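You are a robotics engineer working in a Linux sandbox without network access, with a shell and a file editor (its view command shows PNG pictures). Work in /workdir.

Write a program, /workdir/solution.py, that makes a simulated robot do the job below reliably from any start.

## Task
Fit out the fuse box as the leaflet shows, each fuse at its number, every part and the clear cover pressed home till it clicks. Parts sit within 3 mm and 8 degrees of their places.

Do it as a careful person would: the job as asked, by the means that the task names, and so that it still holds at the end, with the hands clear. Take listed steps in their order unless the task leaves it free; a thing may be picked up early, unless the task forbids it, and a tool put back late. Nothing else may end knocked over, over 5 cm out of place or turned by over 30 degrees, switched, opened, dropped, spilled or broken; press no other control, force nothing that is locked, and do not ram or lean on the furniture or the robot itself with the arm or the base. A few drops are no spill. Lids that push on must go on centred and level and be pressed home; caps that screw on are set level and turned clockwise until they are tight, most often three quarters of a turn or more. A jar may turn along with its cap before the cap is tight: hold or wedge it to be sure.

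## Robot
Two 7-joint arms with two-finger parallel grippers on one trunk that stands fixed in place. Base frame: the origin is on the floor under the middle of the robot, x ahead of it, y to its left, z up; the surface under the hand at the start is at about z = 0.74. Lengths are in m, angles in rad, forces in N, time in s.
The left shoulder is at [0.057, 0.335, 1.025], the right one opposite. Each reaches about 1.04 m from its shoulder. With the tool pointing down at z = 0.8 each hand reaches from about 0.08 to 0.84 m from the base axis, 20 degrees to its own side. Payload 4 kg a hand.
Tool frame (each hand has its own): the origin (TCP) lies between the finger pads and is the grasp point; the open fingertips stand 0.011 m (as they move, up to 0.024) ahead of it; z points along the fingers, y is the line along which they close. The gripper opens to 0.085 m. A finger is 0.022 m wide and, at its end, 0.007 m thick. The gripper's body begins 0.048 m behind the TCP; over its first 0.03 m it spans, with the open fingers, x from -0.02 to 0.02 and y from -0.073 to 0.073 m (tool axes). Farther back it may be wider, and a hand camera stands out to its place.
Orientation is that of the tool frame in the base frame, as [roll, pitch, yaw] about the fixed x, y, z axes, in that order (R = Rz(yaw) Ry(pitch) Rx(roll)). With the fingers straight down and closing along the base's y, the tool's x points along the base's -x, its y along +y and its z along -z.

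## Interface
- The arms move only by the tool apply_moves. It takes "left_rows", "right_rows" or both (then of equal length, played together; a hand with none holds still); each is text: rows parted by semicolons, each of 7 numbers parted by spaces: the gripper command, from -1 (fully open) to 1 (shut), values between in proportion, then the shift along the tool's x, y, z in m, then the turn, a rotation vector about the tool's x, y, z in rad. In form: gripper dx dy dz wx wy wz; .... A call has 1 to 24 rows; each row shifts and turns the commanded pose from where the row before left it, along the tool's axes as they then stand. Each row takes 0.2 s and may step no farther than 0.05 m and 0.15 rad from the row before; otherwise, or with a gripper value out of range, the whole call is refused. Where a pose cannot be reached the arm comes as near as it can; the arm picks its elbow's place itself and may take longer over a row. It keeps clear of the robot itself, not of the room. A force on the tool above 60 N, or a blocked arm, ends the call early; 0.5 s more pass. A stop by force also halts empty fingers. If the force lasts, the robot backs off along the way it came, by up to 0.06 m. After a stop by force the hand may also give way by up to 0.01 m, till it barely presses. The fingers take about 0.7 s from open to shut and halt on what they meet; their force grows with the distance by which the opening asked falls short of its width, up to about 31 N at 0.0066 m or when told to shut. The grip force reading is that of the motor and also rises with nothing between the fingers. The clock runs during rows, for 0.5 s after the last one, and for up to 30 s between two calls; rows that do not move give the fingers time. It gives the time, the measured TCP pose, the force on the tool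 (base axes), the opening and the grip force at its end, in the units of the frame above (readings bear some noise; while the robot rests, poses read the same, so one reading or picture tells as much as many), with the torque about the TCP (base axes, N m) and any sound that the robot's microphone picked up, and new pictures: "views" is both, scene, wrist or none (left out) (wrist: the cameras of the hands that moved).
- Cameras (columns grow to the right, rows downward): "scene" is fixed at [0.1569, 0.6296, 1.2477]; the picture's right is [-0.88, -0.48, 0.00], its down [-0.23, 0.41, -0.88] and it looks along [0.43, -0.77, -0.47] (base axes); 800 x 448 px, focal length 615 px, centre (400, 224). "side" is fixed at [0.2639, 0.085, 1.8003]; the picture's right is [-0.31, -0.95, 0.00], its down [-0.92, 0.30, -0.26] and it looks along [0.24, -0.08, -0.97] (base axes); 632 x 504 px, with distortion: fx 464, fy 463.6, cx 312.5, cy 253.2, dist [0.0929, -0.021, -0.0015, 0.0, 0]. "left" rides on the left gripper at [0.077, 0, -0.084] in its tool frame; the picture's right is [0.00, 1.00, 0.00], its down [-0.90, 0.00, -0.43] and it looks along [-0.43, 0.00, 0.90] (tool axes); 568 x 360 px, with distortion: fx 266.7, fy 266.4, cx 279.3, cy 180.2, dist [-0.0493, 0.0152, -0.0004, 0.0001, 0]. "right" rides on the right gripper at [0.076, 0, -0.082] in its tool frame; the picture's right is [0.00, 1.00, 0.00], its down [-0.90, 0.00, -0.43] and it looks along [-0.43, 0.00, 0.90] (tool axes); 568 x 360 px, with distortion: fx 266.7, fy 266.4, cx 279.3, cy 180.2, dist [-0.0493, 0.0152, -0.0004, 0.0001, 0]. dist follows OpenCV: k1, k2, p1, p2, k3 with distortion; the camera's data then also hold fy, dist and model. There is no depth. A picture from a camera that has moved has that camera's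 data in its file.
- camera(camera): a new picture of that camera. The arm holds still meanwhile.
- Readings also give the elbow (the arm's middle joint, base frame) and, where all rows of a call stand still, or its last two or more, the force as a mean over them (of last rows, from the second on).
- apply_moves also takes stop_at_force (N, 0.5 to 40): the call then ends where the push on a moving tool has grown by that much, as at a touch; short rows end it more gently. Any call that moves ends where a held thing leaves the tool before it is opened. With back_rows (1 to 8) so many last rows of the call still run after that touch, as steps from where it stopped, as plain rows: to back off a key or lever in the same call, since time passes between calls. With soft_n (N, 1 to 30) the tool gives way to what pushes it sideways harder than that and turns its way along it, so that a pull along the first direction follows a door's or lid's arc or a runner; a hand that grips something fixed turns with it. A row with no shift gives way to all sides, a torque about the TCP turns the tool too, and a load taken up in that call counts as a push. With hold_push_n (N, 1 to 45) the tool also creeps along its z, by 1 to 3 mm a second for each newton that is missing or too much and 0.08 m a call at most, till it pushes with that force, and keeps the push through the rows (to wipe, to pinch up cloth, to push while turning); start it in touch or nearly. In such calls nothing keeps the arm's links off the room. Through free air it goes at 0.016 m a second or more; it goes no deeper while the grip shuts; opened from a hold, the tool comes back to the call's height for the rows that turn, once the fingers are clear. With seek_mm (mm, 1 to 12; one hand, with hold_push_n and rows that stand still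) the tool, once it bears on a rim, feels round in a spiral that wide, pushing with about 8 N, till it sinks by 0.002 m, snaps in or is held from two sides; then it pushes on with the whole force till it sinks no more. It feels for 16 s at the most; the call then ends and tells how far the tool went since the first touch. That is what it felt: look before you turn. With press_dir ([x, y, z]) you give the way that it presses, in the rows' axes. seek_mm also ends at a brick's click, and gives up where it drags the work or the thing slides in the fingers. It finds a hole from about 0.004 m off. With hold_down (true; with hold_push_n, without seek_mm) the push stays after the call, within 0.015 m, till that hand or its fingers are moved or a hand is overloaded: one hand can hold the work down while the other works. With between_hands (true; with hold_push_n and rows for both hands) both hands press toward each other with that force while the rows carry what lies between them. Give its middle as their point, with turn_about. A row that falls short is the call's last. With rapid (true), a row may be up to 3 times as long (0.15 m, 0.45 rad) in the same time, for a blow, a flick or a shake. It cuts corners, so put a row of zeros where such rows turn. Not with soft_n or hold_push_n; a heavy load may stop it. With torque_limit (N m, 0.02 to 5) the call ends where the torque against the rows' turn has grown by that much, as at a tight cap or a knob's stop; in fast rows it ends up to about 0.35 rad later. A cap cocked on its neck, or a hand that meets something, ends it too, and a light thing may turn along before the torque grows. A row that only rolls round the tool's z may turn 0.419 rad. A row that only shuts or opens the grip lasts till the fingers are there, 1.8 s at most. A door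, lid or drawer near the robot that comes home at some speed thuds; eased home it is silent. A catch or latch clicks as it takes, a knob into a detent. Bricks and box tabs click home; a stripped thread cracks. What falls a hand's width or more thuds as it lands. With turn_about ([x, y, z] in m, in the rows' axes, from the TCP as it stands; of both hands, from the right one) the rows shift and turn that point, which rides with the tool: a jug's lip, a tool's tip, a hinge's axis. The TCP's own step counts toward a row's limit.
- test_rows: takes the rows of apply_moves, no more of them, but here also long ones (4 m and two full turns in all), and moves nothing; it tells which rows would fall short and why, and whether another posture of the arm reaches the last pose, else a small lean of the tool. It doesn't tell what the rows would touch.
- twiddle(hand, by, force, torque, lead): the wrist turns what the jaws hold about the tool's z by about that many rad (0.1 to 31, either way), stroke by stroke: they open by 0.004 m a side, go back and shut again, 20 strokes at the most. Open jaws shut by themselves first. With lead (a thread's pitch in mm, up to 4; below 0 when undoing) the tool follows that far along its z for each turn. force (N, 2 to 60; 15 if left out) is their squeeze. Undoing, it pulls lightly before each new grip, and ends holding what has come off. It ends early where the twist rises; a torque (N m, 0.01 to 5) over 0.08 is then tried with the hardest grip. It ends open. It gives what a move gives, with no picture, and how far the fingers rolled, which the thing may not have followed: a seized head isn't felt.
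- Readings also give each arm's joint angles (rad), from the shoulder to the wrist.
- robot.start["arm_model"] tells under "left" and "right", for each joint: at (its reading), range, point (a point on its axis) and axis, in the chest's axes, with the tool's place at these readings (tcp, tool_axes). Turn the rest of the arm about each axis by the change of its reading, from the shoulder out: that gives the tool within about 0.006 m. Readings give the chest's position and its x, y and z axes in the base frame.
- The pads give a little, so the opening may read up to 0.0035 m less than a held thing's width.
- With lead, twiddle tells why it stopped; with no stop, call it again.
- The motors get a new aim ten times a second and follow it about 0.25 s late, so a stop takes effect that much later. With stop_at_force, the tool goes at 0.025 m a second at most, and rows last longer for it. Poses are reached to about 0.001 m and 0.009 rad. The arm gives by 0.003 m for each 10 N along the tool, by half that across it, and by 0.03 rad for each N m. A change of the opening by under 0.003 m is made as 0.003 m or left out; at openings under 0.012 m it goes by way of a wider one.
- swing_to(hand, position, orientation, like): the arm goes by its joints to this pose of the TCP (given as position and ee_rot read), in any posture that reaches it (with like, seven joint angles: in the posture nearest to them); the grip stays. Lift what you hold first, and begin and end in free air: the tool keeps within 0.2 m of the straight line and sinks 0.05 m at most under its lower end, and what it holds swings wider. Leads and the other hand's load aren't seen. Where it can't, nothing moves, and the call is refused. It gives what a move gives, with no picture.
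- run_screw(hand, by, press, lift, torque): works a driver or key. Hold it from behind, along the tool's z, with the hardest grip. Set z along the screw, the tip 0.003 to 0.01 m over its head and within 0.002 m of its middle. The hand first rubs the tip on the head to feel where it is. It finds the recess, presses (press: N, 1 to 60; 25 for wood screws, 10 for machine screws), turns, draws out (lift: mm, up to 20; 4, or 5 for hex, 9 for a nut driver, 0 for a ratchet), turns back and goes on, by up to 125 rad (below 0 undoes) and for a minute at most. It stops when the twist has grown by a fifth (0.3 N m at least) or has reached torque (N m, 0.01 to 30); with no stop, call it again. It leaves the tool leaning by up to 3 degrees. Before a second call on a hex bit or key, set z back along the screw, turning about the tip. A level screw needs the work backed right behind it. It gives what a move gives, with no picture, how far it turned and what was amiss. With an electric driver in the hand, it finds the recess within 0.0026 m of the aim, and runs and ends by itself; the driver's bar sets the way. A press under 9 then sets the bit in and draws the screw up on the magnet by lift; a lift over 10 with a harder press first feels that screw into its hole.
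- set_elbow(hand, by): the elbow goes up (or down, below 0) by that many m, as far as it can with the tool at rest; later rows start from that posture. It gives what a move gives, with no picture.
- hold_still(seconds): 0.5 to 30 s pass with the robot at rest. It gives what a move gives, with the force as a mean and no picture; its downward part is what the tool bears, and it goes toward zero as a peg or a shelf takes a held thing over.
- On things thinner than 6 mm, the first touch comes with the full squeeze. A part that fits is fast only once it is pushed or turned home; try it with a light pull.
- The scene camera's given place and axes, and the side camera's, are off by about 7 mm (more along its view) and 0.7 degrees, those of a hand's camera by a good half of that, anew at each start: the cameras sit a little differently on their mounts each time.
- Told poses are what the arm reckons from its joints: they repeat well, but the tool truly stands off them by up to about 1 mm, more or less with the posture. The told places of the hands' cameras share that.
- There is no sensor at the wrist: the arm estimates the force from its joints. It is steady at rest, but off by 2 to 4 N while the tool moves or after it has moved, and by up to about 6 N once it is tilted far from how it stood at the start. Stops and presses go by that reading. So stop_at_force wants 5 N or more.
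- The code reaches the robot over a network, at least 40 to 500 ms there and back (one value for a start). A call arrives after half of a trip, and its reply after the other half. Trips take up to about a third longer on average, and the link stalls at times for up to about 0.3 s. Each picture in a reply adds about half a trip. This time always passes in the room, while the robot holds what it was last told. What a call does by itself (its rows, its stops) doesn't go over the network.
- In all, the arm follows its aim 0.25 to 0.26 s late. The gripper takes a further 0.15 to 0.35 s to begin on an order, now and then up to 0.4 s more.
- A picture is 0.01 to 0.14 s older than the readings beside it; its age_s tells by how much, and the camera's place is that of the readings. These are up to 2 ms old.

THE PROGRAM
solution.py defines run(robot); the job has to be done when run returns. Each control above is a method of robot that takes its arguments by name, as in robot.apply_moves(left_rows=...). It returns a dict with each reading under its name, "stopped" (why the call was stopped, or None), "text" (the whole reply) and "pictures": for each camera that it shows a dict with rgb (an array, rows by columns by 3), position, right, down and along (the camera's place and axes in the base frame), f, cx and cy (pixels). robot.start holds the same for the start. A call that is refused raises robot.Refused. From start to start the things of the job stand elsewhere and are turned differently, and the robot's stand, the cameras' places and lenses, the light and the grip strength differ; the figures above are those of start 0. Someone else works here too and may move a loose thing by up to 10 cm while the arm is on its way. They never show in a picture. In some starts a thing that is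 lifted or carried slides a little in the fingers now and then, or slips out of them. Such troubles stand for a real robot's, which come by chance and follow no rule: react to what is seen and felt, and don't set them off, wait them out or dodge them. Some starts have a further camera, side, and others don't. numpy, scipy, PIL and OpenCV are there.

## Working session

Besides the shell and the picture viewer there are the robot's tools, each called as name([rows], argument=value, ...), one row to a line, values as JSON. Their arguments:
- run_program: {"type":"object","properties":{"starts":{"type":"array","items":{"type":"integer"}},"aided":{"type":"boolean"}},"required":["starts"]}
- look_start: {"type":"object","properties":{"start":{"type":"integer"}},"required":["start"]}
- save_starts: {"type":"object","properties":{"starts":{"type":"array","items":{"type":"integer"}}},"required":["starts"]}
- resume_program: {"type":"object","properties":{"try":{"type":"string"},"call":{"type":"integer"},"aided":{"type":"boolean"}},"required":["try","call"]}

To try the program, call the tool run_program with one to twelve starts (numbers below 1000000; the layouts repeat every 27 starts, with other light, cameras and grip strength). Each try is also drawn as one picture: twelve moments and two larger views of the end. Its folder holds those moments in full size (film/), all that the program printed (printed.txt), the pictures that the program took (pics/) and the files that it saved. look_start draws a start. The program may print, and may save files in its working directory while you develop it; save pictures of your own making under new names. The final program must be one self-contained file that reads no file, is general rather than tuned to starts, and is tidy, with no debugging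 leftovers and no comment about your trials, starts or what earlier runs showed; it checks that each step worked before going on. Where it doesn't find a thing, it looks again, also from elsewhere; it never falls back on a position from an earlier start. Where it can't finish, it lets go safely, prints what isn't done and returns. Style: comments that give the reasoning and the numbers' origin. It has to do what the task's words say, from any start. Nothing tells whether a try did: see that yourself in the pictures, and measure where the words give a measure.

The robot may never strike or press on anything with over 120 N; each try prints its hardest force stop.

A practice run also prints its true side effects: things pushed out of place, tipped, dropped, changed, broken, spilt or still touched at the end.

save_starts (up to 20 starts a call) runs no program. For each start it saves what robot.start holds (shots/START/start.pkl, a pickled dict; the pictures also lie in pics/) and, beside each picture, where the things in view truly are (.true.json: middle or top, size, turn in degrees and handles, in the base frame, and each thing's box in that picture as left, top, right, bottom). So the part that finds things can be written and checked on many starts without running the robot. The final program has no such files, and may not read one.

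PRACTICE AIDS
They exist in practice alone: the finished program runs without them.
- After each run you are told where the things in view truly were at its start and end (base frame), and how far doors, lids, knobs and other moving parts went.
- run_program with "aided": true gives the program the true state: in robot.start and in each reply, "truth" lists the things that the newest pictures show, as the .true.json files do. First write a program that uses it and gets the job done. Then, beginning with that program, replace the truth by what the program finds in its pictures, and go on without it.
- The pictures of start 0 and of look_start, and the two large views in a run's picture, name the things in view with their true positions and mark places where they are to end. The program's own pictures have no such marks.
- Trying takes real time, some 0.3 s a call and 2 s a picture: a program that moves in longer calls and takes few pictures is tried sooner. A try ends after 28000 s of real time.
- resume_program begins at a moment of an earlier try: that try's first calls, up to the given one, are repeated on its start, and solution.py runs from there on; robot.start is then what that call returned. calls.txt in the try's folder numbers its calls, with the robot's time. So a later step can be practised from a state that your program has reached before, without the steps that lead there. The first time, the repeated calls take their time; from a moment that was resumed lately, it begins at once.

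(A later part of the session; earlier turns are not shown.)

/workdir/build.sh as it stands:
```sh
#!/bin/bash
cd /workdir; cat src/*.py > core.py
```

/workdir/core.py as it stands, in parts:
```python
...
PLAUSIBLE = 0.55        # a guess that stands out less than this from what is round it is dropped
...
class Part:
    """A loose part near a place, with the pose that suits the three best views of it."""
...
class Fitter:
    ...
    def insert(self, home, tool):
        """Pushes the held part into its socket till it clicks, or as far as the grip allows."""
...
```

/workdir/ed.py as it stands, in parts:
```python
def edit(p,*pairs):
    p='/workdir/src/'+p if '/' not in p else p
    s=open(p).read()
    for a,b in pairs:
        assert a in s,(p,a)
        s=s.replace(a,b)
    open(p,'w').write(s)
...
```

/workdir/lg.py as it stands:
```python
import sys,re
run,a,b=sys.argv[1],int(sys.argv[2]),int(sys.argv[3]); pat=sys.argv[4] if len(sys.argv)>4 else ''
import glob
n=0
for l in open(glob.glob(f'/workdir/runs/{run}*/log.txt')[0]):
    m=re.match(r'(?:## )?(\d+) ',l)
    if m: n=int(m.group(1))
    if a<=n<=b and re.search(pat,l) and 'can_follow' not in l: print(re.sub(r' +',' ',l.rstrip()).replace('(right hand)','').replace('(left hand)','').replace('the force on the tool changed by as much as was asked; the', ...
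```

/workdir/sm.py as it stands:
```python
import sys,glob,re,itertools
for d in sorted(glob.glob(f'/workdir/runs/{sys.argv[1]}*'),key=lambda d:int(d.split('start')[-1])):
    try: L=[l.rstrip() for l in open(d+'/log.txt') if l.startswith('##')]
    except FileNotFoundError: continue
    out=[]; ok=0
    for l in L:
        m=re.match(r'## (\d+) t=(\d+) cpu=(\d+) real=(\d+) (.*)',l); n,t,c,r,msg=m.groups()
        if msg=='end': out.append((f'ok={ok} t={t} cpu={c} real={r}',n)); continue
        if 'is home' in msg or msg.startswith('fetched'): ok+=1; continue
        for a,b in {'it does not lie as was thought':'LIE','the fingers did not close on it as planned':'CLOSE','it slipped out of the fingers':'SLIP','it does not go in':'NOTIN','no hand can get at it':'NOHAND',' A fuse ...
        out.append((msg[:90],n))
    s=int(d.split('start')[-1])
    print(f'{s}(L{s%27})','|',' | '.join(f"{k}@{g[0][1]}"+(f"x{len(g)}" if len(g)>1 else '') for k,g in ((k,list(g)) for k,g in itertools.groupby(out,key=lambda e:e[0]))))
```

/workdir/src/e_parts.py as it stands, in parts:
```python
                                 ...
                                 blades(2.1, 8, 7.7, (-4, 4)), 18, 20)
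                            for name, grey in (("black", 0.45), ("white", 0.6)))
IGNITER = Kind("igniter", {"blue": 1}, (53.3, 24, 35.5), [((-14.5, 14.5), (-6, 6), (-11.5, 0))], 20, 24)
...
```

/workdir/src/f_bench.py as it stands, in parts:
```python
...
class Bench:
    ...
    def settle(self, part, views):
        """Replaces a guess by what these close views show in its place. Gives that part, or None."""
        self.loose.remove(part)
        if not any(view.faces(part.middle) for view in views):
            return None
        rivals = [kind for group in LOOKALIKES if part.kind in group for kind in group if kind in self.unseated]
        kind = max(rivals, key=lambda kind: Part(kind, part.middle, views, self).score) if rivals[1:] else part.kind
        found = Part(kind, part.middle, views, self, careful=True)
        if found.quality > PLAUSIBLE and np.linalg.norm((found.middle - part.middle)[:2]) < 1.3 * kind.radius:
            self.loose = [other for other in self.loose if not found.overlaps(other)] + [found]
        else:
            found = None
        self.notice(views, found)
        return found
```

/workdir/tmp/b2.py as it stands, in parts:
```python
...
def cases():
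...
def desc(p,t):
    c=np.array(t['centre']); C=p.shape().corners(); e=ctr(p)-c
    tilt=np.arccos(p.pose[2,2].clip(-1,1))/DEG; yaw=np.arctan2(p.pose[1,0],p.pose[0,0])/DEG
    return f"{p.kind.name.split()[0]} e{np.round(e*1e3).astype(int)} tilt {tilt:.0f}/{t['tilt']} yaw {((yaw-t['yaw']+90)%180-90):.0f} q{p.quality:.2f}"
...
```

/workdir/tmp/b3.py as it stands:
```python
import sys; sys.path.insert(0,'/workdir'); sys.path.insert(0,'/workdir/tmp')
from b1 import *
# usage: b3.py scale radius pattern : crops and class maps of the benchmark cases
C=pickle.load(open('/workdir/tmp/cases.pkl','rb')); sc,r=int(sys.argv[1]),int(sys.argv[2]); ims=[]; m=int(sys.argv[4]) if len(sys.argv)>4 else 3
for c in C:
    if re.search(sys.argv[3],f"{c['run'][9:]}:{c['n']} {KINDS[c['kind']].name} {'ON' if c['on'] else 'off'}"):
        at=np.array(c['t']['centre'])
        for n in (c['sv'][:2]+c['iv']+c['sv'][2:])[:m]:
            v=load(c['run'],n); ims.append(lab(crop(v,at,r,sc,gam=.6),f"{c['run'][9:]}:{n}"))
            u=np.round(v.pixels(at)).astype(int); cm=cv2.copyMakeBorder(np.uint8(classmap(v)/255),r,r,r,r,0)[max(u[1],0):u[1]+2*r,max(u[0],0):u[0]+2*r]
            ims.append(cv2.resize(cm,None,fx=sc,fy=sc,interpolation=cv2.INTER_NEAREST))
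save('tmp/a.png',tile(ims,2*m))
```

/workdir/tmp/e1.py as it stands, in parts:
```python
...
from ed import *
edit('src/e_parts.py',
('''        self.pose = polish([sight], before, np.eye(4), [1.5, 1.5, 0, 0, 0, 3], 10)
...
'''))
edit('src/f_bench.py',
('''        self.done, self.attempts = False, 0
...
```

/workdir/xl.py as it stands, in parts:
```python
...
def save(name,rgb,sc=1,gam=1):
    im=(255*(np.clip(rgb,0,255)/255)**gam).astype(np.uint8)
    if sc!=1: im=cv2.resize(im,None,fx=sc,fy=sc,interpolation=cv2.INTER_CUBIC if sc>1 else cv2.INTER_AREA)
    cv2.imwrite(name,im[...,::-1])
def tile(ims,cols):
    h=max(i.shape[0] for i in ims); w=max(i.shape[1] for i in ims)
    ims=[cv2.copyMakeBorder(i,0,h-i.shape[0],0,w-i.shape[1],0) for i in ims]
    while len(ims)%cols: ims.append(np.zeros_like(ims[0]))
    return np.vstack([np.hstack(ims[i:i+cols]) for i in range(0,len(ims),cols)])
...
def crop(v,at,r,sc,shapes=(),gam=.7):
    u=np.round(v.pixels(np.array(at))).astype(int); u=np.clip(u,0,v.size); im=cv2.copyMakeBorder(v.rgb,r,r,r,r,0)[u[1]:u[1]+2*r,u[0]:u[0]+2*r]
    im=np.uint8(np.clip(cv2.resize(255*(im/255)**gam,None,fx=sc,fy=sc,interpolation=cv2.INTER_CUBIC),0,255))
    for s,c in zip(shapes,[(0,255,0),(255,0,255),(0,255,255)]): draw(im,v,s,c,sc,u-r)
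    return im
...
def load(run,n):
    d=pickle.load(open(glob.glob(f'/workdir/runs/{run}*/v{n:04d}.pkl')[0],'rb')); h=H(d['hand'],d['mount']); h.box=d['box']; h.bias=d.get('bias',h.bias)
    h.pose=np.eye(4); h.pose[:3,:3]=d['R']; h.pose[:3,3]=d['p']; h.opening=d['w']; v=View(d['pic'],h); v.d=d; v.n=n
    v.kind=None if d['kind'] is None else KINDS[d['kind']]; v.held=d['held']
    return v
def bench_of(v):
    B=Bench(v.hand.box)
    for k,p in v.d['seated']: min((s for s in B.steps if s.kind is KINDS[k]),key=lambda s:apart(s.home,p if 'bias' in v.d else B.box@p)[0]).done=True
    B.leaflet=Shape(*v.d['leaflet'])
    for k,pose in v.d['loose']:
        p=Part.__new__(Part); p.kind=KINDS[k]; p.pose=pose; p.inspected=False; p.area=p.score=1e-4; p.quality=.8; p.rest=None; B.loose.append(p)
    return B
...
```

```bash
cd /workdir && OMP_NUM_THREADS=1 python tmp/b3.py 3 45 '92:819|98:336|94:329|94:378' 3 && python - <<'E'
import cv2; print(cv2.imread('/workdir/tmp/a.png').shape)
E
```

```text
(1080, 1620, 3)
```

View /workdir/tmp/a.png

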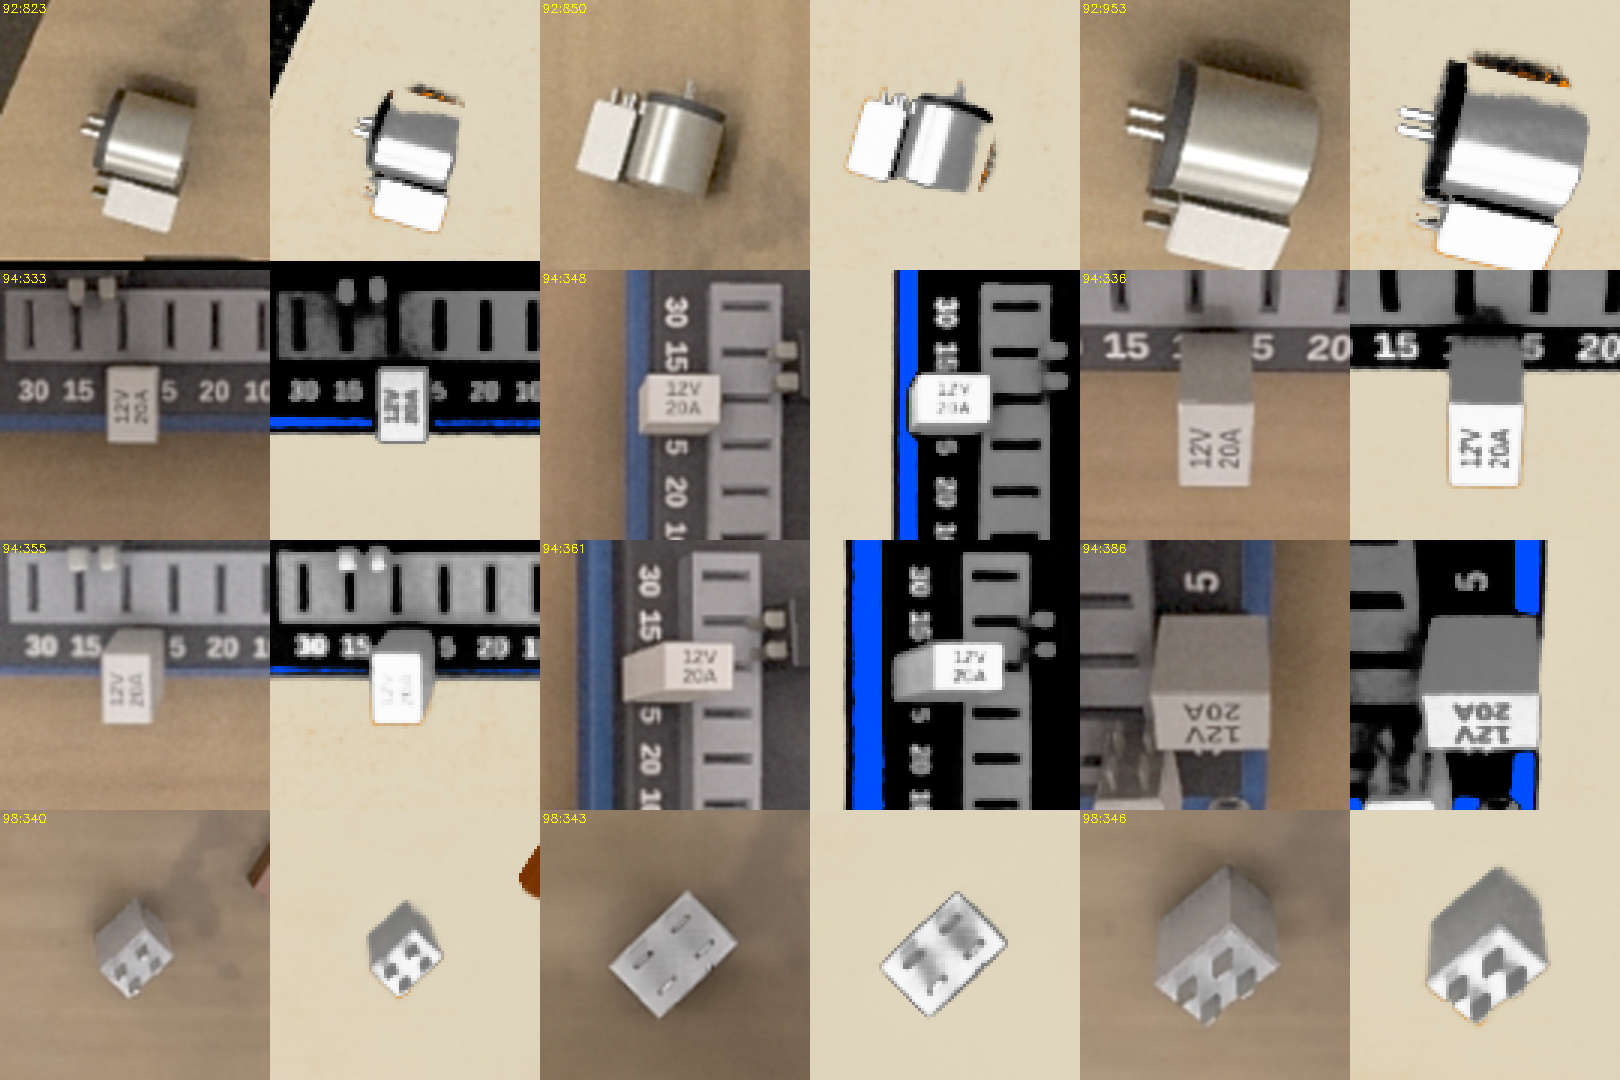

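```bash
cd /workdir && cat ed.py | head -20; python - <<'E'
from ed import edit
edit('src/e_parts.py',('(("black", 0.45), ("white", 0.6)))','(("black", 0.45), ("white", 0.9)))'))
E
./build.sh; time OMP_NUM_THREADS=1 python tmp/b2.py 'relay'
```

```text
def edit(p,*pairs):
    p='/workdir/src/'+p if '/' not in p else p
    s=open(p).read()
    for a,b in pairs:
        assert a in s,(p,a)
        s=s.replace(a,b)
    open(p,'w').write(s)
def swap(p,start,end,new):
    p='/workdir/src/'+p if '/' not in p else p; s=open(p).read(); i=s.index(start); j=s.index(end,i) if end else len(s)
    open(p,'w').write(s[:i]+new+s[j:])
100:197 black rel ON  [68. 57. 18.] seen -- -- -- | None
102:185 black rel ON  [28. 55. 10.] seen -- -- -- | None
93:170 black rel ON  [68. 56. 18.] seen -- -- -- | None
94:187 black rel ON  [23. 34.  4.] seen -- -- -- | None
96:169 black rel ON  [42. 55. 10.] seen -- -- -- | None
97:168 black rel ON  [40. 57.  9.] seen  | None
98:173 black rel ON  [69. 55. 18.] seen -- -- -- | None
99:166 black rel ON  [26. 56. 11.] seen -- -- -- | None
81:204 black rel off [-167.   55.  -14.] seen 0.72 | black e[0 0 1] tilt 180/180 yaw 90 q0.85
84:155 black rel off [193. 132. -24.] seen 0.85 | black e[0 0 1] tilt 90/90 yaw -89 q0.97
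86:223 black rel off [-133.   81.  -14.] seen 0.75 | black e[0 1 1] tilt 180/180 yaw -87 q0.88
92:164 black rel off [ 45. 134. -23.] seen 0.84 | black e[0 0 1] tilt 90/90 yaw 72 q0.97
102:357 white rel ON  [68. 21. 18.] seen -- -- --
81:317 white rel ON  [68. 19. 19.] seen -- -- --
94:329 white rel ON  [-27.  19.  11.] seen -- 0.74 -- | white e[ 0 -1 -2] tilt 5/0 yaw -87 q0.66
94:378 white rel ON  [-27.  19.  11.] seen 0.81 -- -- | white e[ 0  0 -3] tilt 4/0 yaw -87 q0.65
97:402 white rel off [171.   0. -24.] seen 0.95
98:336 white rel off [-133.  -31.  -15.] seen 0.80 | None
real	1m44.678s
user	3m16.007s
sys	0m1.895s
```

```bash
cd /workdir && cat > tmp/r2.py <<'E'
import sys; sys.path.insert(0,'/workdir'); sys.path.insert(0,'/workdir/tmp')
from b2 import *
C=pickle.load(open('/workdir/tmp/cases.pkl','rb'))
c=[c for c in C if f"{c['run'][9:]}:{c['n']}"==sys.argv[1]][0]; print(c['sv'],c['iv'],c['t'])
at=np.array(c['t']['centre']); vs=[load(c['run'],a) for a in c['iv']]; B=bench_of(vs[0]); B.loose=[p for p in B.loose if np.linalg.norm(p.middle-at)>.03]
for k in LOOKALIKES[0]:
    p=Part(k,at,vs,B); print(k.name,desc(p,c['t']),RN[id(p.rest)],round(p.score*1e6))
E
OMP_NUM_THREADS=1 python tmp/r2.py 98:336
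```

```text
[340] [343, 346, 350] {'name': 'white relay', 'centre': [0.413, -0.098, 0.756], 'size': [0.015, 0.023, 0.033], 'yaw': -136.0, 'tilt': 180, 'foot_top_z': [0.74, 0.773]}
black relay black e[-1 -1  1] tilt 180/180 yaw -54 q0.24 down -143
white relay white e[-2  0  1] tilt 180/180 yaw -90 q0.85 down 400
flasher flasher e[0 0 5] tilt 0/180 yaw -38 q0.13 up 435
cover cover e[-7 -2 -2] tilt 0/180 yaw 59 q0.11 up -3140
```

```bash
cd /workdir && python - <<'E'
from ed import edit
edit('src/f_bench.py',('''        kind = max(rivals, key=lambda kind: Part(kind, part.middle, views, self).score) if rivals[1:] else part.kind
        found = Part(kind, part.middle, views, self, careful=True)
''','''        guesses = [Part(kind, part.middle, views, self) for kind in rivals if len(rivals) > 1] or [part]
        kind = max(guesses, key=lambda guess: (guess.quality > PLAUSIBLE, guess.score)).kind
        found = Part(kind, part.middle, views, self, careful=True)
'''))
E
./build.sh; OMP_NUM_THREADS=1 python tmp/b2.py '98:336|92:819'; python sm.py 035 | cut -c1-900
```

```text
98:336 white rel off [-133.  -31.  -15.] seen 0.80 | white e[-2  0  1] tilt 180/180 yaw 90 q0.85
92:819 flasher off [-157.  -24.  -16.] seen -- -- 0.69 | None
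81(L0) | black relay: SLIP@143 | DROP black relay [-9.2 55.6 39.5]@179 | black relay: dropped on purpose@204 | DROP white relay [68.  20.5 17.9]@315 | white relay: dropped on purpose@317 | white relay: LIE@369 | white relay: the right arm refused: it found no way there; nothing moved@405 | white relay: LIE@417 | white relay: the right arm refused: it found no way there; nothing moved@449 | white relay: LIE@524 | DROP flasher [ 19.7 -94.7  41.5]@680 | flasher: dropped on purpose@682 | igniter: LIE@966 | diode: NOTIN@1050 | DROP blue 15 [-27.5  40.1  35.8]@1180 | blue 15: dropped on purpose@1182 | DROP blue 15 [-29.2  39.5  36.8]@1220 | blue 15: dropped on purpose@1222 | blue 15: SLIP@1283 | yellow 20: SLIP@1491 | DROP yellow 20 [-0.4 -8.3 14.3]@1532 | yellow 20: dropped on purpose@1534 | yellow 20: SLIP@1565 | red 10: the right arm refused: it found no way there; nothing moved@1624 | blue
84(L3) | DROP black relay [59.  55.1 38.6]@142 | black relay: dropped on purpose@155 | white relay: LIE@244x2 | black relay: SLIP@416 | flasher: SLIP@525 | igniter: LIE@808 | DROP igniter [  27.9 -146.6   47.9]@838 | igniter: dropped on purpose@840 | igniter: LIE@902x7 | igniter: CLOSE@1045 | DROP diode [ -9.  -97.7  37.6]@1082 | diode: dropped on purpose@1084 | diode: CLOSE@1127 | blue 15: SLIP@1267 | DROP blue 15 [-22.4  39.7  37.5]@1317 | blue 15: dropped on purpose@1319 | DROP red 10 [-5.6 23.9 36.7]@1422 | red 10: dropped on purpose@1424 | DROP orange 5 [-18.7   7.7  36.3]@1512 | orange 5: dropped on purpose@1514 | red 10: LIE@1632x6 | Traceback (most recent call last):@2120 | ok=10 t=3001 cpu=314 real=5170@2120
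86(L5) | black relay: SLIP@133 | black relay: the right arm refused: it found no way there; nothing moved@175 | DROP black relay [-12.6  56.3  39.4]@197 | black relay: dropped on purpose@223 | white relay: SLIP@363 | white relay: LIE@392 | white relay: the right arm refused: it found no way there; nothing moved@426 | white relay: SLIP@428 | DROP igniter [  -4.9 -146.1   48.3]@782 | igniter: dropped on purpose@784 | igniter: NOTIN@858 | igniter: LIE@872 | DROP diode [ -6.5 -98.1  38.5]@949 | diode: dropped on purpose@951 | diode: LIE@1008x3 | green 30: SLIP@1271 | DROP blue 15 [ 0.1 40.2 15. ]@1375 | blue 15: dropped on purpose@1377 | DROP yellow 20 [-20.3  -9.3  35.8]@1586 | yellow 20: dropped on purpose@1588 | red 10: SLIP@1703 | red 10: the right arm refused: it found no way there; nothing moved@1744x2 | DROP purple 3 [-21.6 -40.1  36.6]@1851 | purple 3: dropped on purpose@1853 | purpl
92(L11) | DROP black relay [-23.4  55.5  38.5]@152 | black relay: dropped on purpose@164 | white relay: SLIP@245 | white relay: LIE@271x19 | DROP flasher [  1.9 -94.1  41.1]@817 | flasher: dropped on purpose@819 | flasher: MET@970x3 | flasher: CLOSE@1042 | flasher: LIE@1060x2 | flasher: CLOSE@1117 | flasher: LIE@1139 | flasher: MET@1166 | igniter: LIE@1194 | DROP igniter [  26.4 -147.1   47.5]@1226 | igniter: dropped on purpose@1228 | DROP green 30 [-30.   54.8  37.1]@1379 | green 30: dropped on purpose@1381 | DROP red 10 [-29.   23.6  36.4]@1569 | red 10: dropped on purpose@1571 | red 10: SLIP@1587 | DROP orange 5 [-23.2   7.7  37. ]@1701 | orange 5: dropped on purpose@1703 | orange 5: CLOSE@1735x3 | purple 3: SLIP@2065 | Traceback (most recent call last):@2091 | ok=10 t=3004 cpu=312 real=4924@2091
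93(L12) | DROP black relay [67.8 56.2 17.9]@145 | black relay: dropped on purpose@170 | black relay: NOTIN@246 | black relay: the right row 4 (right hand): the arm was blocked (upper arm on something out@251 | black relay: the right row 2 (right hand): the arm was blocked (upper arm on something out@254 | black relay: the right row 1 (right hand): the arm was blocked; the commanded pose is now @258 | black relay: the right row 1 (right hand): the arm was blocked (upper arm on something out@262x2 | black relay: the right row 1 (right hand): the arm was blocked; the commanded pose is now @270 | black relay: the right row 1 (right hand): the arm was blocked (upper arm on something out@274x2 | white relay: the right row 1 (right hand): the arm was blocked (upper arm on something out@282 | white relay: the right row 1 (right hand): the arm was blocked; the commanded pose is now @285 | white r
94(L13) | DROP black relay [46.7 56.5 39.1]@161 | black relay: dropped on purpose@187 | DROP white relay [-26.2  19.1  38.6]@327 | white relay: dropped on purpose@329 | DROP white relay [-4.  21.1 39.6]@376 | white relay: dropped on purpose@378 | Traceback (most recent call last):@453 | ok=1 t=688 cpu=93 real=1144@453
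96(L15) | DROP black relay [41.7 55.  38.3]@148 | black relay: dropped on purpose@169 | white relay: LIE@265x2 | black relay: LIE@382x2 | igniter: LIE@596 | DROP diode [-14.1 -97.1  39.7]@687 | diode: dropped on purpose@689 | green 30: CLOSE@785 | DROP blue 15 [-9.8 40.1 36.9]@893 | blue 15: dropped on purpose@895 | DROP blue 15 [-1.9 39.2 37.3]@957 | blue 15: dropped on purpose@959 | red 10: NOTIN@1098 | DROP yellow 20 [ 0.3 -8.5 15.1]@1249 | yellow 20: dropped on purpose@1251 | yellow 20: SLIP@1284 | red 10: SLIP@1365x2 | cover: SLIP@1616 | DROP cover [ 0.3 -0.4 44.7]@1668 | cover: dropped on purpose@1670 | Traceback (most recent call last):@1735 | ok=15 t=2401 cpu=158 real=4308@1735
97(L16) | DROP black relay [12.2 55.3 39.5]@147 | black relay: dropped on purpose@168 | black relay: NOTIN@247 | white relay: LIE@317 | white relay: the right arm refused: it found no way there; nothing moved@358 | white relay: LIE@370 | DROP white relay [65.3 19.9 38.7]@400 | white relay: dropped on purpose@402 | white relay: the right arm refused: it found no way there; nothing moved@444 | white relay: LIE@456 | white relay: the right arm refused: it found no way there; nothing moved@492 | white relay: LIE@504 | white relay: the right arm refused: it found no way there; nothing moved@537 | white relay: LIE@549 | DROP diode [ -7.9 -97.7  38.8]@954 | diode: dropped on purpose@956 | green 30: the right arm refused: it found no way there; nothing moved@1171 | blue 15: the right arm refused: it found no way there; nothing moved@1245 | DROP red 10 [-28.9  23.8  36.4]@1318 | red 10: dropped o
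98(L17) | DROP black relay [67.7 56.2 17.7]@146 | black relay: dropped on purpose@173 | white relay: the right arm refused: it found no way there; nothing moved@291 | white relay: LIE@303 | DROP white relay [-1.8 19.7 38.8]@334 | white relay: dropped on purpose@336 | white relay: LIE@437 | igniter: LIE@642 | DROP green 30 [-19.8  56.4  36.8]@794 | green 30: dropped on purpose@796 | blue 15: the right arm refused: it found no way there; nothing moved@857 | DROP red 10 [-28.4  23.6  36.5]@945 | red 10: dropped on purpose@947 | red 10: NOTIN@1023 | DROP orange 5 [-19.    7.9  36.4]@1125 | orange 5: dropped on purpose@1127 | purple 3: NOTIN@1416 | blue 15: the right arm refused: it found no way there; nothing moved@1461 | blue 15: NOTIN@1529 | blue 15: it has shifted in the fingers@1577x5 | blue 15: LIE@1689 | blue 15: it has shifted in the fingers@1727 | Traceback (most recent call last):@1
99(L18) | DROP black relay [25.7 55.8 39.2]@146 | black relay: dropped on purpose@166 | black relay: the right arm refused: it found no way there; nothing moved@361 | igniter: LIE@695 | DROP igniter [  34.  -147.6   48.2]@725 | igniter: dropped on purpose@727 | igniter: it will not lie ready@861x7 | Traceback (most recent call last):@1712 | ok=4 t=3001 cpu=222 real=4395@1712
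100(L19) | DROP black relay [67.8 56.  39.3]@177 | black relay: dropped on purpose@197 | white relay: SLIP@319 | white relay: LIE@349x2 | igniter: LIE@691 | DROP igniter [ -27.  -146.8   47.2]@724 | igniter: dropped on purpose@726 | igniter: LIE@755 | green 30: SLIP@866 | DROP green 30 [ 0.1 56.2 15.8]@910 | green 30: dropped on purpose@912 | blue 15: CLOSE@1047 | DROP red 10 [ 0.5 22.8 37.3]@1155 | red 10: dropped on purpose@1157 | DROP orange 5 [-25.4   8.3  36.5]@1302 | orange 5: dropped on purpose@1304 | blue 15: SLIP@1547 | blue 15: LIE@1566 | blue 15: NOTIN@1651 | DROP cover [-1.1  0.3 22. ]@1730 | cover: dropped on purpose@1732 | Traceback (most recent call last):@1781 | ok=15 t=2883 cpu=157 real=4629@1781
102(L21) | DROP black relay [28.6 56.1 38.9]@158 | black relay: dropped on purpose@185 | white relay: CLOSE@281 | white relay: LIE@324 | DROP white relay [68.1 20.2 38.3]@355 | white relay: dropped on purpose@357 | white relay: LIE@417 | white relay: the right arm refused: it found no way there; nothing moved@452 | white relay: LIE@463 | DROP flasher [ 14.8 -94.   41.2]@849 | flasher: dropped on purpose@851 | igniter: LIE@1157 | green 30: NOTIN@1337x2 | DROP blue 15 [-1.1 39.4 36.4]@1467 | blue 15: dropped on purpose@1469 | blue 15: MET@1498x3 | blue 15: LIE@1555 | blue 15: MET@1574x5 | DROP orange 5 [ 0.   7.5 15.7]@1747 | orange 5: dropped on purpose@1749 | orange 5: CLOSE@1781 | orange 5: MET@1807x5 | yellow 20: the right arm refused: it found no way there; nothing moved@2009 | red 10: the right arm refused: it found no way there; nothing moved@2067 | Traceback (most recent call last)
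```

```bash
cd /workdir && cat > tmp/r3.py <<'E'
import sys; sys.path.insert(0,'/workdir'); sys.path.insert(0,'/workdir/tmp')
from b2 import *
C=pickle.load(open('/workdir/tmp/cases.pkl','rb')); ims=[]
for c in C:
    if f"{c['run'][9:]}:{c['n']}" in sys.argv[1].split(','):
        at=np.array(c['t']['centre']); print(c['run'],c['sv'],c['iv'],c['t']['yaw'],c['t']['tilt'])
        ns=(c['sv'][:1]+c['iv']+c['sv'][1:]+c['iv'])[:4]
        for n in ns:
            v=load(c['run'],n); ims.append(lab(crop(v,at,50,3,gam=.5),f"{c['run'][9:]}:{n}"))
        ims+=[ims[0]*0]*(4-len(ns))
save('tmp/a.png',tile(ims,4))
E
python tmp/r3.py 102:185,94:187,96:169,97:168,99:166
```

```text
035_start102 [192, 195, 201] [161, 165, 169] -90.0 0
035_start94 [198, 201, 204] [164, 168, 172] -177.0 100
035_start96 [176, 179, 182] [151, 155, 159] -90.0 0
035_start97 [] [150, 154, 158] -88.0 180
035_start99 [174, 177, 180] [149, 153, 157] -90.0 0
```

View /workdir/tmp/a.png

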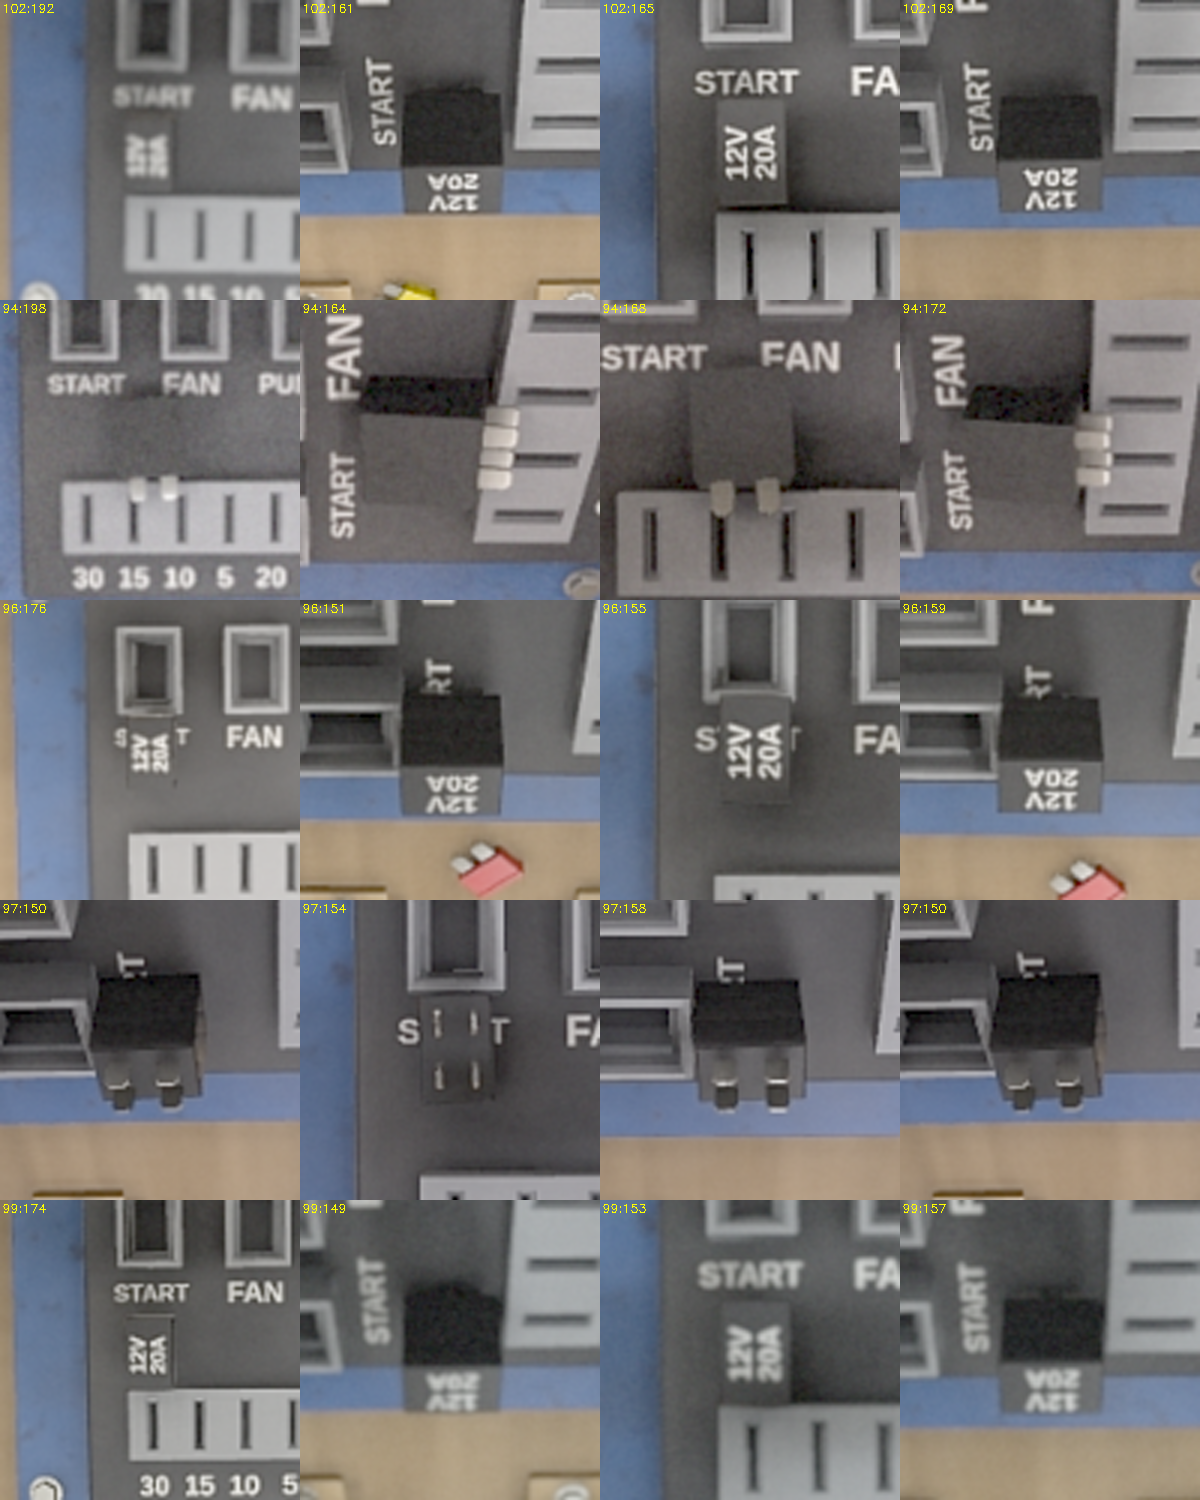

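```bash
cd /workdir && grep -c "cover is home" runs/03*/log.txt | grep -c ":1"; for f in $(grep -l "cover: " runs/02[789]*/log.txt runs/03*/log.txt); do echo == $f; grep -A40 -m1 "cover: " $f | grep -E "^##|new cover|inspected cover|track" | cut -c1-150 | head -6; done; grep -B3 "cover: it slipped" runs/03*/log.txt | cut -c1-200 | grep -v "^--" | tail -24
```

```text
13
== runs/027_start1/log.txt
## 1343 t=1718 cpu=121 real=3210 cover: clicked True True, height 0.8
## 1343 t=1718 cpu=121 real=3210 Not fitted: black relay, diode
## 1346 t=1723 cpu=121 real=3215 end
== runs/027_start2/log.txt
## 1483 t=1950 cpu=124 real=3464 cover: clicked True True, height 0.4
## 1483 t=1950 cpu=124 real=3464 Not fitted: black relay
## 1485 t=1955 cpu=124 real=3469 end
== runs/027_start3/log.txt
## 991 t=1340 cpu=108 real=2488 cover: clicked True True, height 0.7
## 991 t=1340 cpu=108 real=2488 All parts are fitted.
## 994 t=1347 cpu=108 real=2496 end
== runs/027_start4/log.txt
## 2849 t=4397 cpu=421 real=6362 cover: it is not to be found
== runs/027_start5/log.txt
## 937 t=1418 cpu=96 real=2486 cover: clicked True True, height 0.6
## 937 t=1418 cpu=96 real=2486 All parts are fitted.
## 939 t=1423 cpu=96 real=2492 end
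== runs/027_start6/log.txt
## 1157 t=1882 cpu=202 real=3195 cover: clicked True True, height 0.9
## 1157 t=1882 cpu=202 real=3195 Not fitted: white relay, white relay, red 10 A fuse
## 1160 t=1888 cpu=202 real=3201 end
== runs/027_start7/log.txt
## 1633 t=2391 cpu=135 real=4136 cover: clicked True True, height 1.0
## 1633 t=2391 cpu=135 real=4136 Not fitted: black relay, green 30 A fuse
## 1635 t=2395 cpu=135 real=4143 end
== runs/027_start8/log.txt
## 1048 t=1760 cpu=159 real=2900 cover: clicked True True, height -0.0
## 1048 t=1760 cpu=159 real=2900 Not fitted: blue 15 A fuse, blue 15 A fuse
## 1051 t=1767 cpu=159 real=2910 end
== runs/035_start100/log.txt
## 1732 t=2807 cpu=154 real=4516 cover: dropped on purpose
## 1781 t=2883 cpu=157 real=4629 Traceback (most recent call last):
== runs/035_start96/log.txt
## 1616 t=2253 cpu=151 real=4045 cover: it slipped out of the fingers
   new cover [598.9 113.2 753.3] up head 89 cant 0 q 0.94 cr 1
   inspected cover -> cover [598.7 113.8 753.3] up head 89 cant 0 q 0.78 cr 1
   track True cover [599.  112.9 753.3] up head 89 cant 0 q 0.78 cr 1 moved [ 0.4 -1.  -0. ] 0.1
   new cover [428.2  42.  753.4] up head -0 cant 0 q 0.94 cr 0
runs/035_start96/log.txt-1613 2250s persist/fetch/take/draw_up/rise l 2 [740.9 168.2 808.3] w30.8 F [ 2.  0. -0.]   
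runs/035_start96/log.txt-1615 2252s persist/fetch/lay_down/first_reached/follow l 6 [653.1 132.2 832.6] w30.8 F [ 1.  1. -1.]   [ 0.3  0.9 -0.   1.1  0.   1.1 -0.7] el 1.27
runs/035_start96/log.txt-1616 2253s persist/fetch/lay_down/first_reached/follow l 8 [573.3 100.4 832.8] w0.0 F [ 2.  0. -2.]  in row 5 (left hand): the held thing left the tool; the commanded pose is 
runs/035_start96/log.txt:## 1616 t=2253 cpu=151 real=4045 cover: it slipped out of the fingers
```

```bash
cd /workdir && python lg.py 035_start96 1660 1740 '##|new|insp|track|gone|look' | head -30; python lg.py 035_start100 1725 1790 '##|new|insp|track|gone|look' | head -20; grep -h "it slipped" runs/03[1457]*/log.txt | sed 's/.*real=[0-9]* //' | sort | uniq -c; grep -h "is home" runs/03[1457]*/log.txt | sed 's/.*real=[0-9]* //' | sort | uniq -c; grep -A8 -m1 "cover: it is not" runs/027_start4/log.txt | cut -c1-150; grep -n "cover" runs/027_start4/log.txt | head -20 | cut -c1-160
```

```text
1660 persist/pick/approach look
 track True cover [427.8 41.1 753.4] up head -0 cant 0 q 0.94 cr 0 moved [-0.4 -0.9 0. ] 0.0
## 1668 t=2316 cpu=154 real=4168 DROP cover [ 0.3 -0.4 44.7]
## 1670 t=2319 cpu=154 real=4172 cover: dropped on purpose
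1674 persist/locate/survey_view look
1681 persist/locate/survey_view look
1687 persist/locate/survey_view look
1693 persist/locate/survey_view look
1699 persist/locate/survey_view look
1702 persist/locate/survey_view look
1708 persist/locate/survey_view look
1713 persist/locate/survey_view look
1717 persist/locate/survey_view look
1724 persist/locate/survey_view look
1727 persist/locate/survey_view look
1732 persist/locate/survey_view look
1735 persist/locate/survey_view look
## 1735 t=2401 cpu=158 real=4308 Traceback (most recent call last):
## 1735 t=2401 cpu=158 real=4308 end
## 1730 t=2805 cpu=154 real=4512 DROP cover [-1.1 0.3 22. ]
## 1732 t=2807 cpu=154 real=4516 cover: dropped on purpose
1736 persist/locate/survey_view look
1743 persist/locate/survey_view look
1749 persist/locate/survey_view look
1754 persist/locate/survey_view look
1757 persist/locate/survey_view look
1763 persist/locate/survey_view look
1769 persist/locate/survey_view look
1775 persist/locate/survey_view look
1778 persist/locate/survey_view look
1781 persist/locate/survey_view look
## 1781 t=2883 cpu=157 real=4629 Traceback (most recent call last):
## 1781 t=2883 cpu=157 real=4629 end
      7 black relay: it slipped out of the fingers
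      7 blue 15 A fuse: it slipped out of the fingers
      1 cover: it slipped out of the fingers
      5 diode: it slipped out of the fingers
      2 flasher: it slipped out of the fingers
      3 green 30 A fuse: it slipped out of the fingers
      3 igniter: it slipped out of the fingers
      3 orange 5 A fuse: it slipped out of the fingers
      4 purple 3 A fuse: it slipped out of the fingers
     15 red 10 A fuse: it slipped out of the fingers
      6 white relay: it slipped out of the fingers
      6 yellow 20 A fuse: it slipped out of the fingers
     48 black relay is home
     42 blue 15 A fuse is home
     13 cover is home
     24 diode is home
     22 flasher is home
     24 green 30 A fuse is home
     24 igniter is home
     22 orange 5 A fuse is home
     19 purple 3 A fuse is home
     41 red 10 A fuse is home
     45 white relay is home
     21 yellow 20 A fuse is home
## 2849 t=4397 cpu=421 real=6362 cover: it is not to be found
2851 4402s locate/survey_view/view_of r 14 [525.5  33.6 932.9] w0.0 F [ 0. -2. -0.]   
2852 locate/survey_view/view_of look 
2854 4407s locate/survey_view/view_of/park r 12 [ 421.7 -500.2  999. ] w0.0 F [-0.  1. -0.]   [-0.6  0.3 -0.2  1.7  0.1  1.2  1.2]
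2856 4411s locate/survey_view/view_of l 12 [577.3   1.  934. ] w27.6 F [-0. -1. -3.]   
2857 locate/survey_view/view_of look 
2859 4416s locate/survey_view/view_of/park l 12 [ 420.2  501.6 1002.8] w27.6 F [-1.  1.  0.]   [-0.3  0.3  0.2  1.7 -0.1  1.2 -0.3]
2861 4420s locate/survey_view/view_of r 11 [479.7 -32.6 933.5] w0.0 F [-0.  1. -1.]   
2862 locate/survey_view/view_of look 
74:   new cover [734.4 182.9 752.6] up head -5 cant 0 q 0.82 cr 0
123:142 216s recover/rise r 1 [414.2  58.2 866.5] w0.0 F [ 0.  1. -1.]   
208:228 367s recover/rise r 1 [417.5  65.6 859.2] w34.0 F [ 0.  2. -2.]   
256:278 449s recover/rise r 1 [416.5  65.7 859.5] w34.4 F [ 1. -1. -2.]   
902:   new cover [ 608.3 -831.2  753.2] up head -0 cant 0 q 0.62 cr 0
905:   gone cover [ 608.3 -831.2  753.2] up head -0 cant 0 q 0.62 cr 0
1338:1846 2791s recover/rise r 1 [476.4  66.4 814.4] w34.0 F [ 0. -1. -2.]   
1357:1866 2823s recover/rise r 1 [478.5  67.5 810.9] w34.0 F [-0.  0. -1.]   
1375:1885 2850s recover/rise r 1 [479.5  67.2 813.5] w34.0 F [2. 0. 0.]   
1395:1906 2888s recover/rise r 1 [476.8  67.8 811.9] w34.0 F [ 0.  0. -1.]   
1413:1925 2914s recover/rise r 1 [480.5  68.5 812. ] w34.0 F [ 1. -0. -2.]   
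1433:1946 2952s recover/rise r 1 [479.5  66.2 811.2] w34.0 F [ 1.  1. -2.]   
1451:1965 2982s recover/rise r 1 [477.1  65.5 813.6] w34.0 F [ 0.  1. -1.]   
1473:1988 3024s recover/rise r 1 [478.4  63.7 811.2] w34.0 F [ 1. -1. -2.]   
1495:2009 3053s recover/rise r 1 [376.3  32.1 860.2] w65.2 F [ 1. -1. -0.]   
1589:2107 3211s recover/rise l 1 [582.4 297.4 807.2] w26.0 F [-0.  1. -0.]   
1608:2128 3248s recover/rise l 1 [586.3 300.  863. ] w26.0 F [-0.  0. -2.]   
1619:2140 3271s recover/rise l 1 [608.  278.5 862.2] w26.0 F [-0.  2. -1.]   
1630:2152 3294s recover/rise l 1 [608.3 279.3 862.4] w26.0 F [-2.  1. -2.]   
1639:2162 3310s recover/rise l 1 [609.  278.8 863.5] w26.0 F [-0.  2. -1.]   
```

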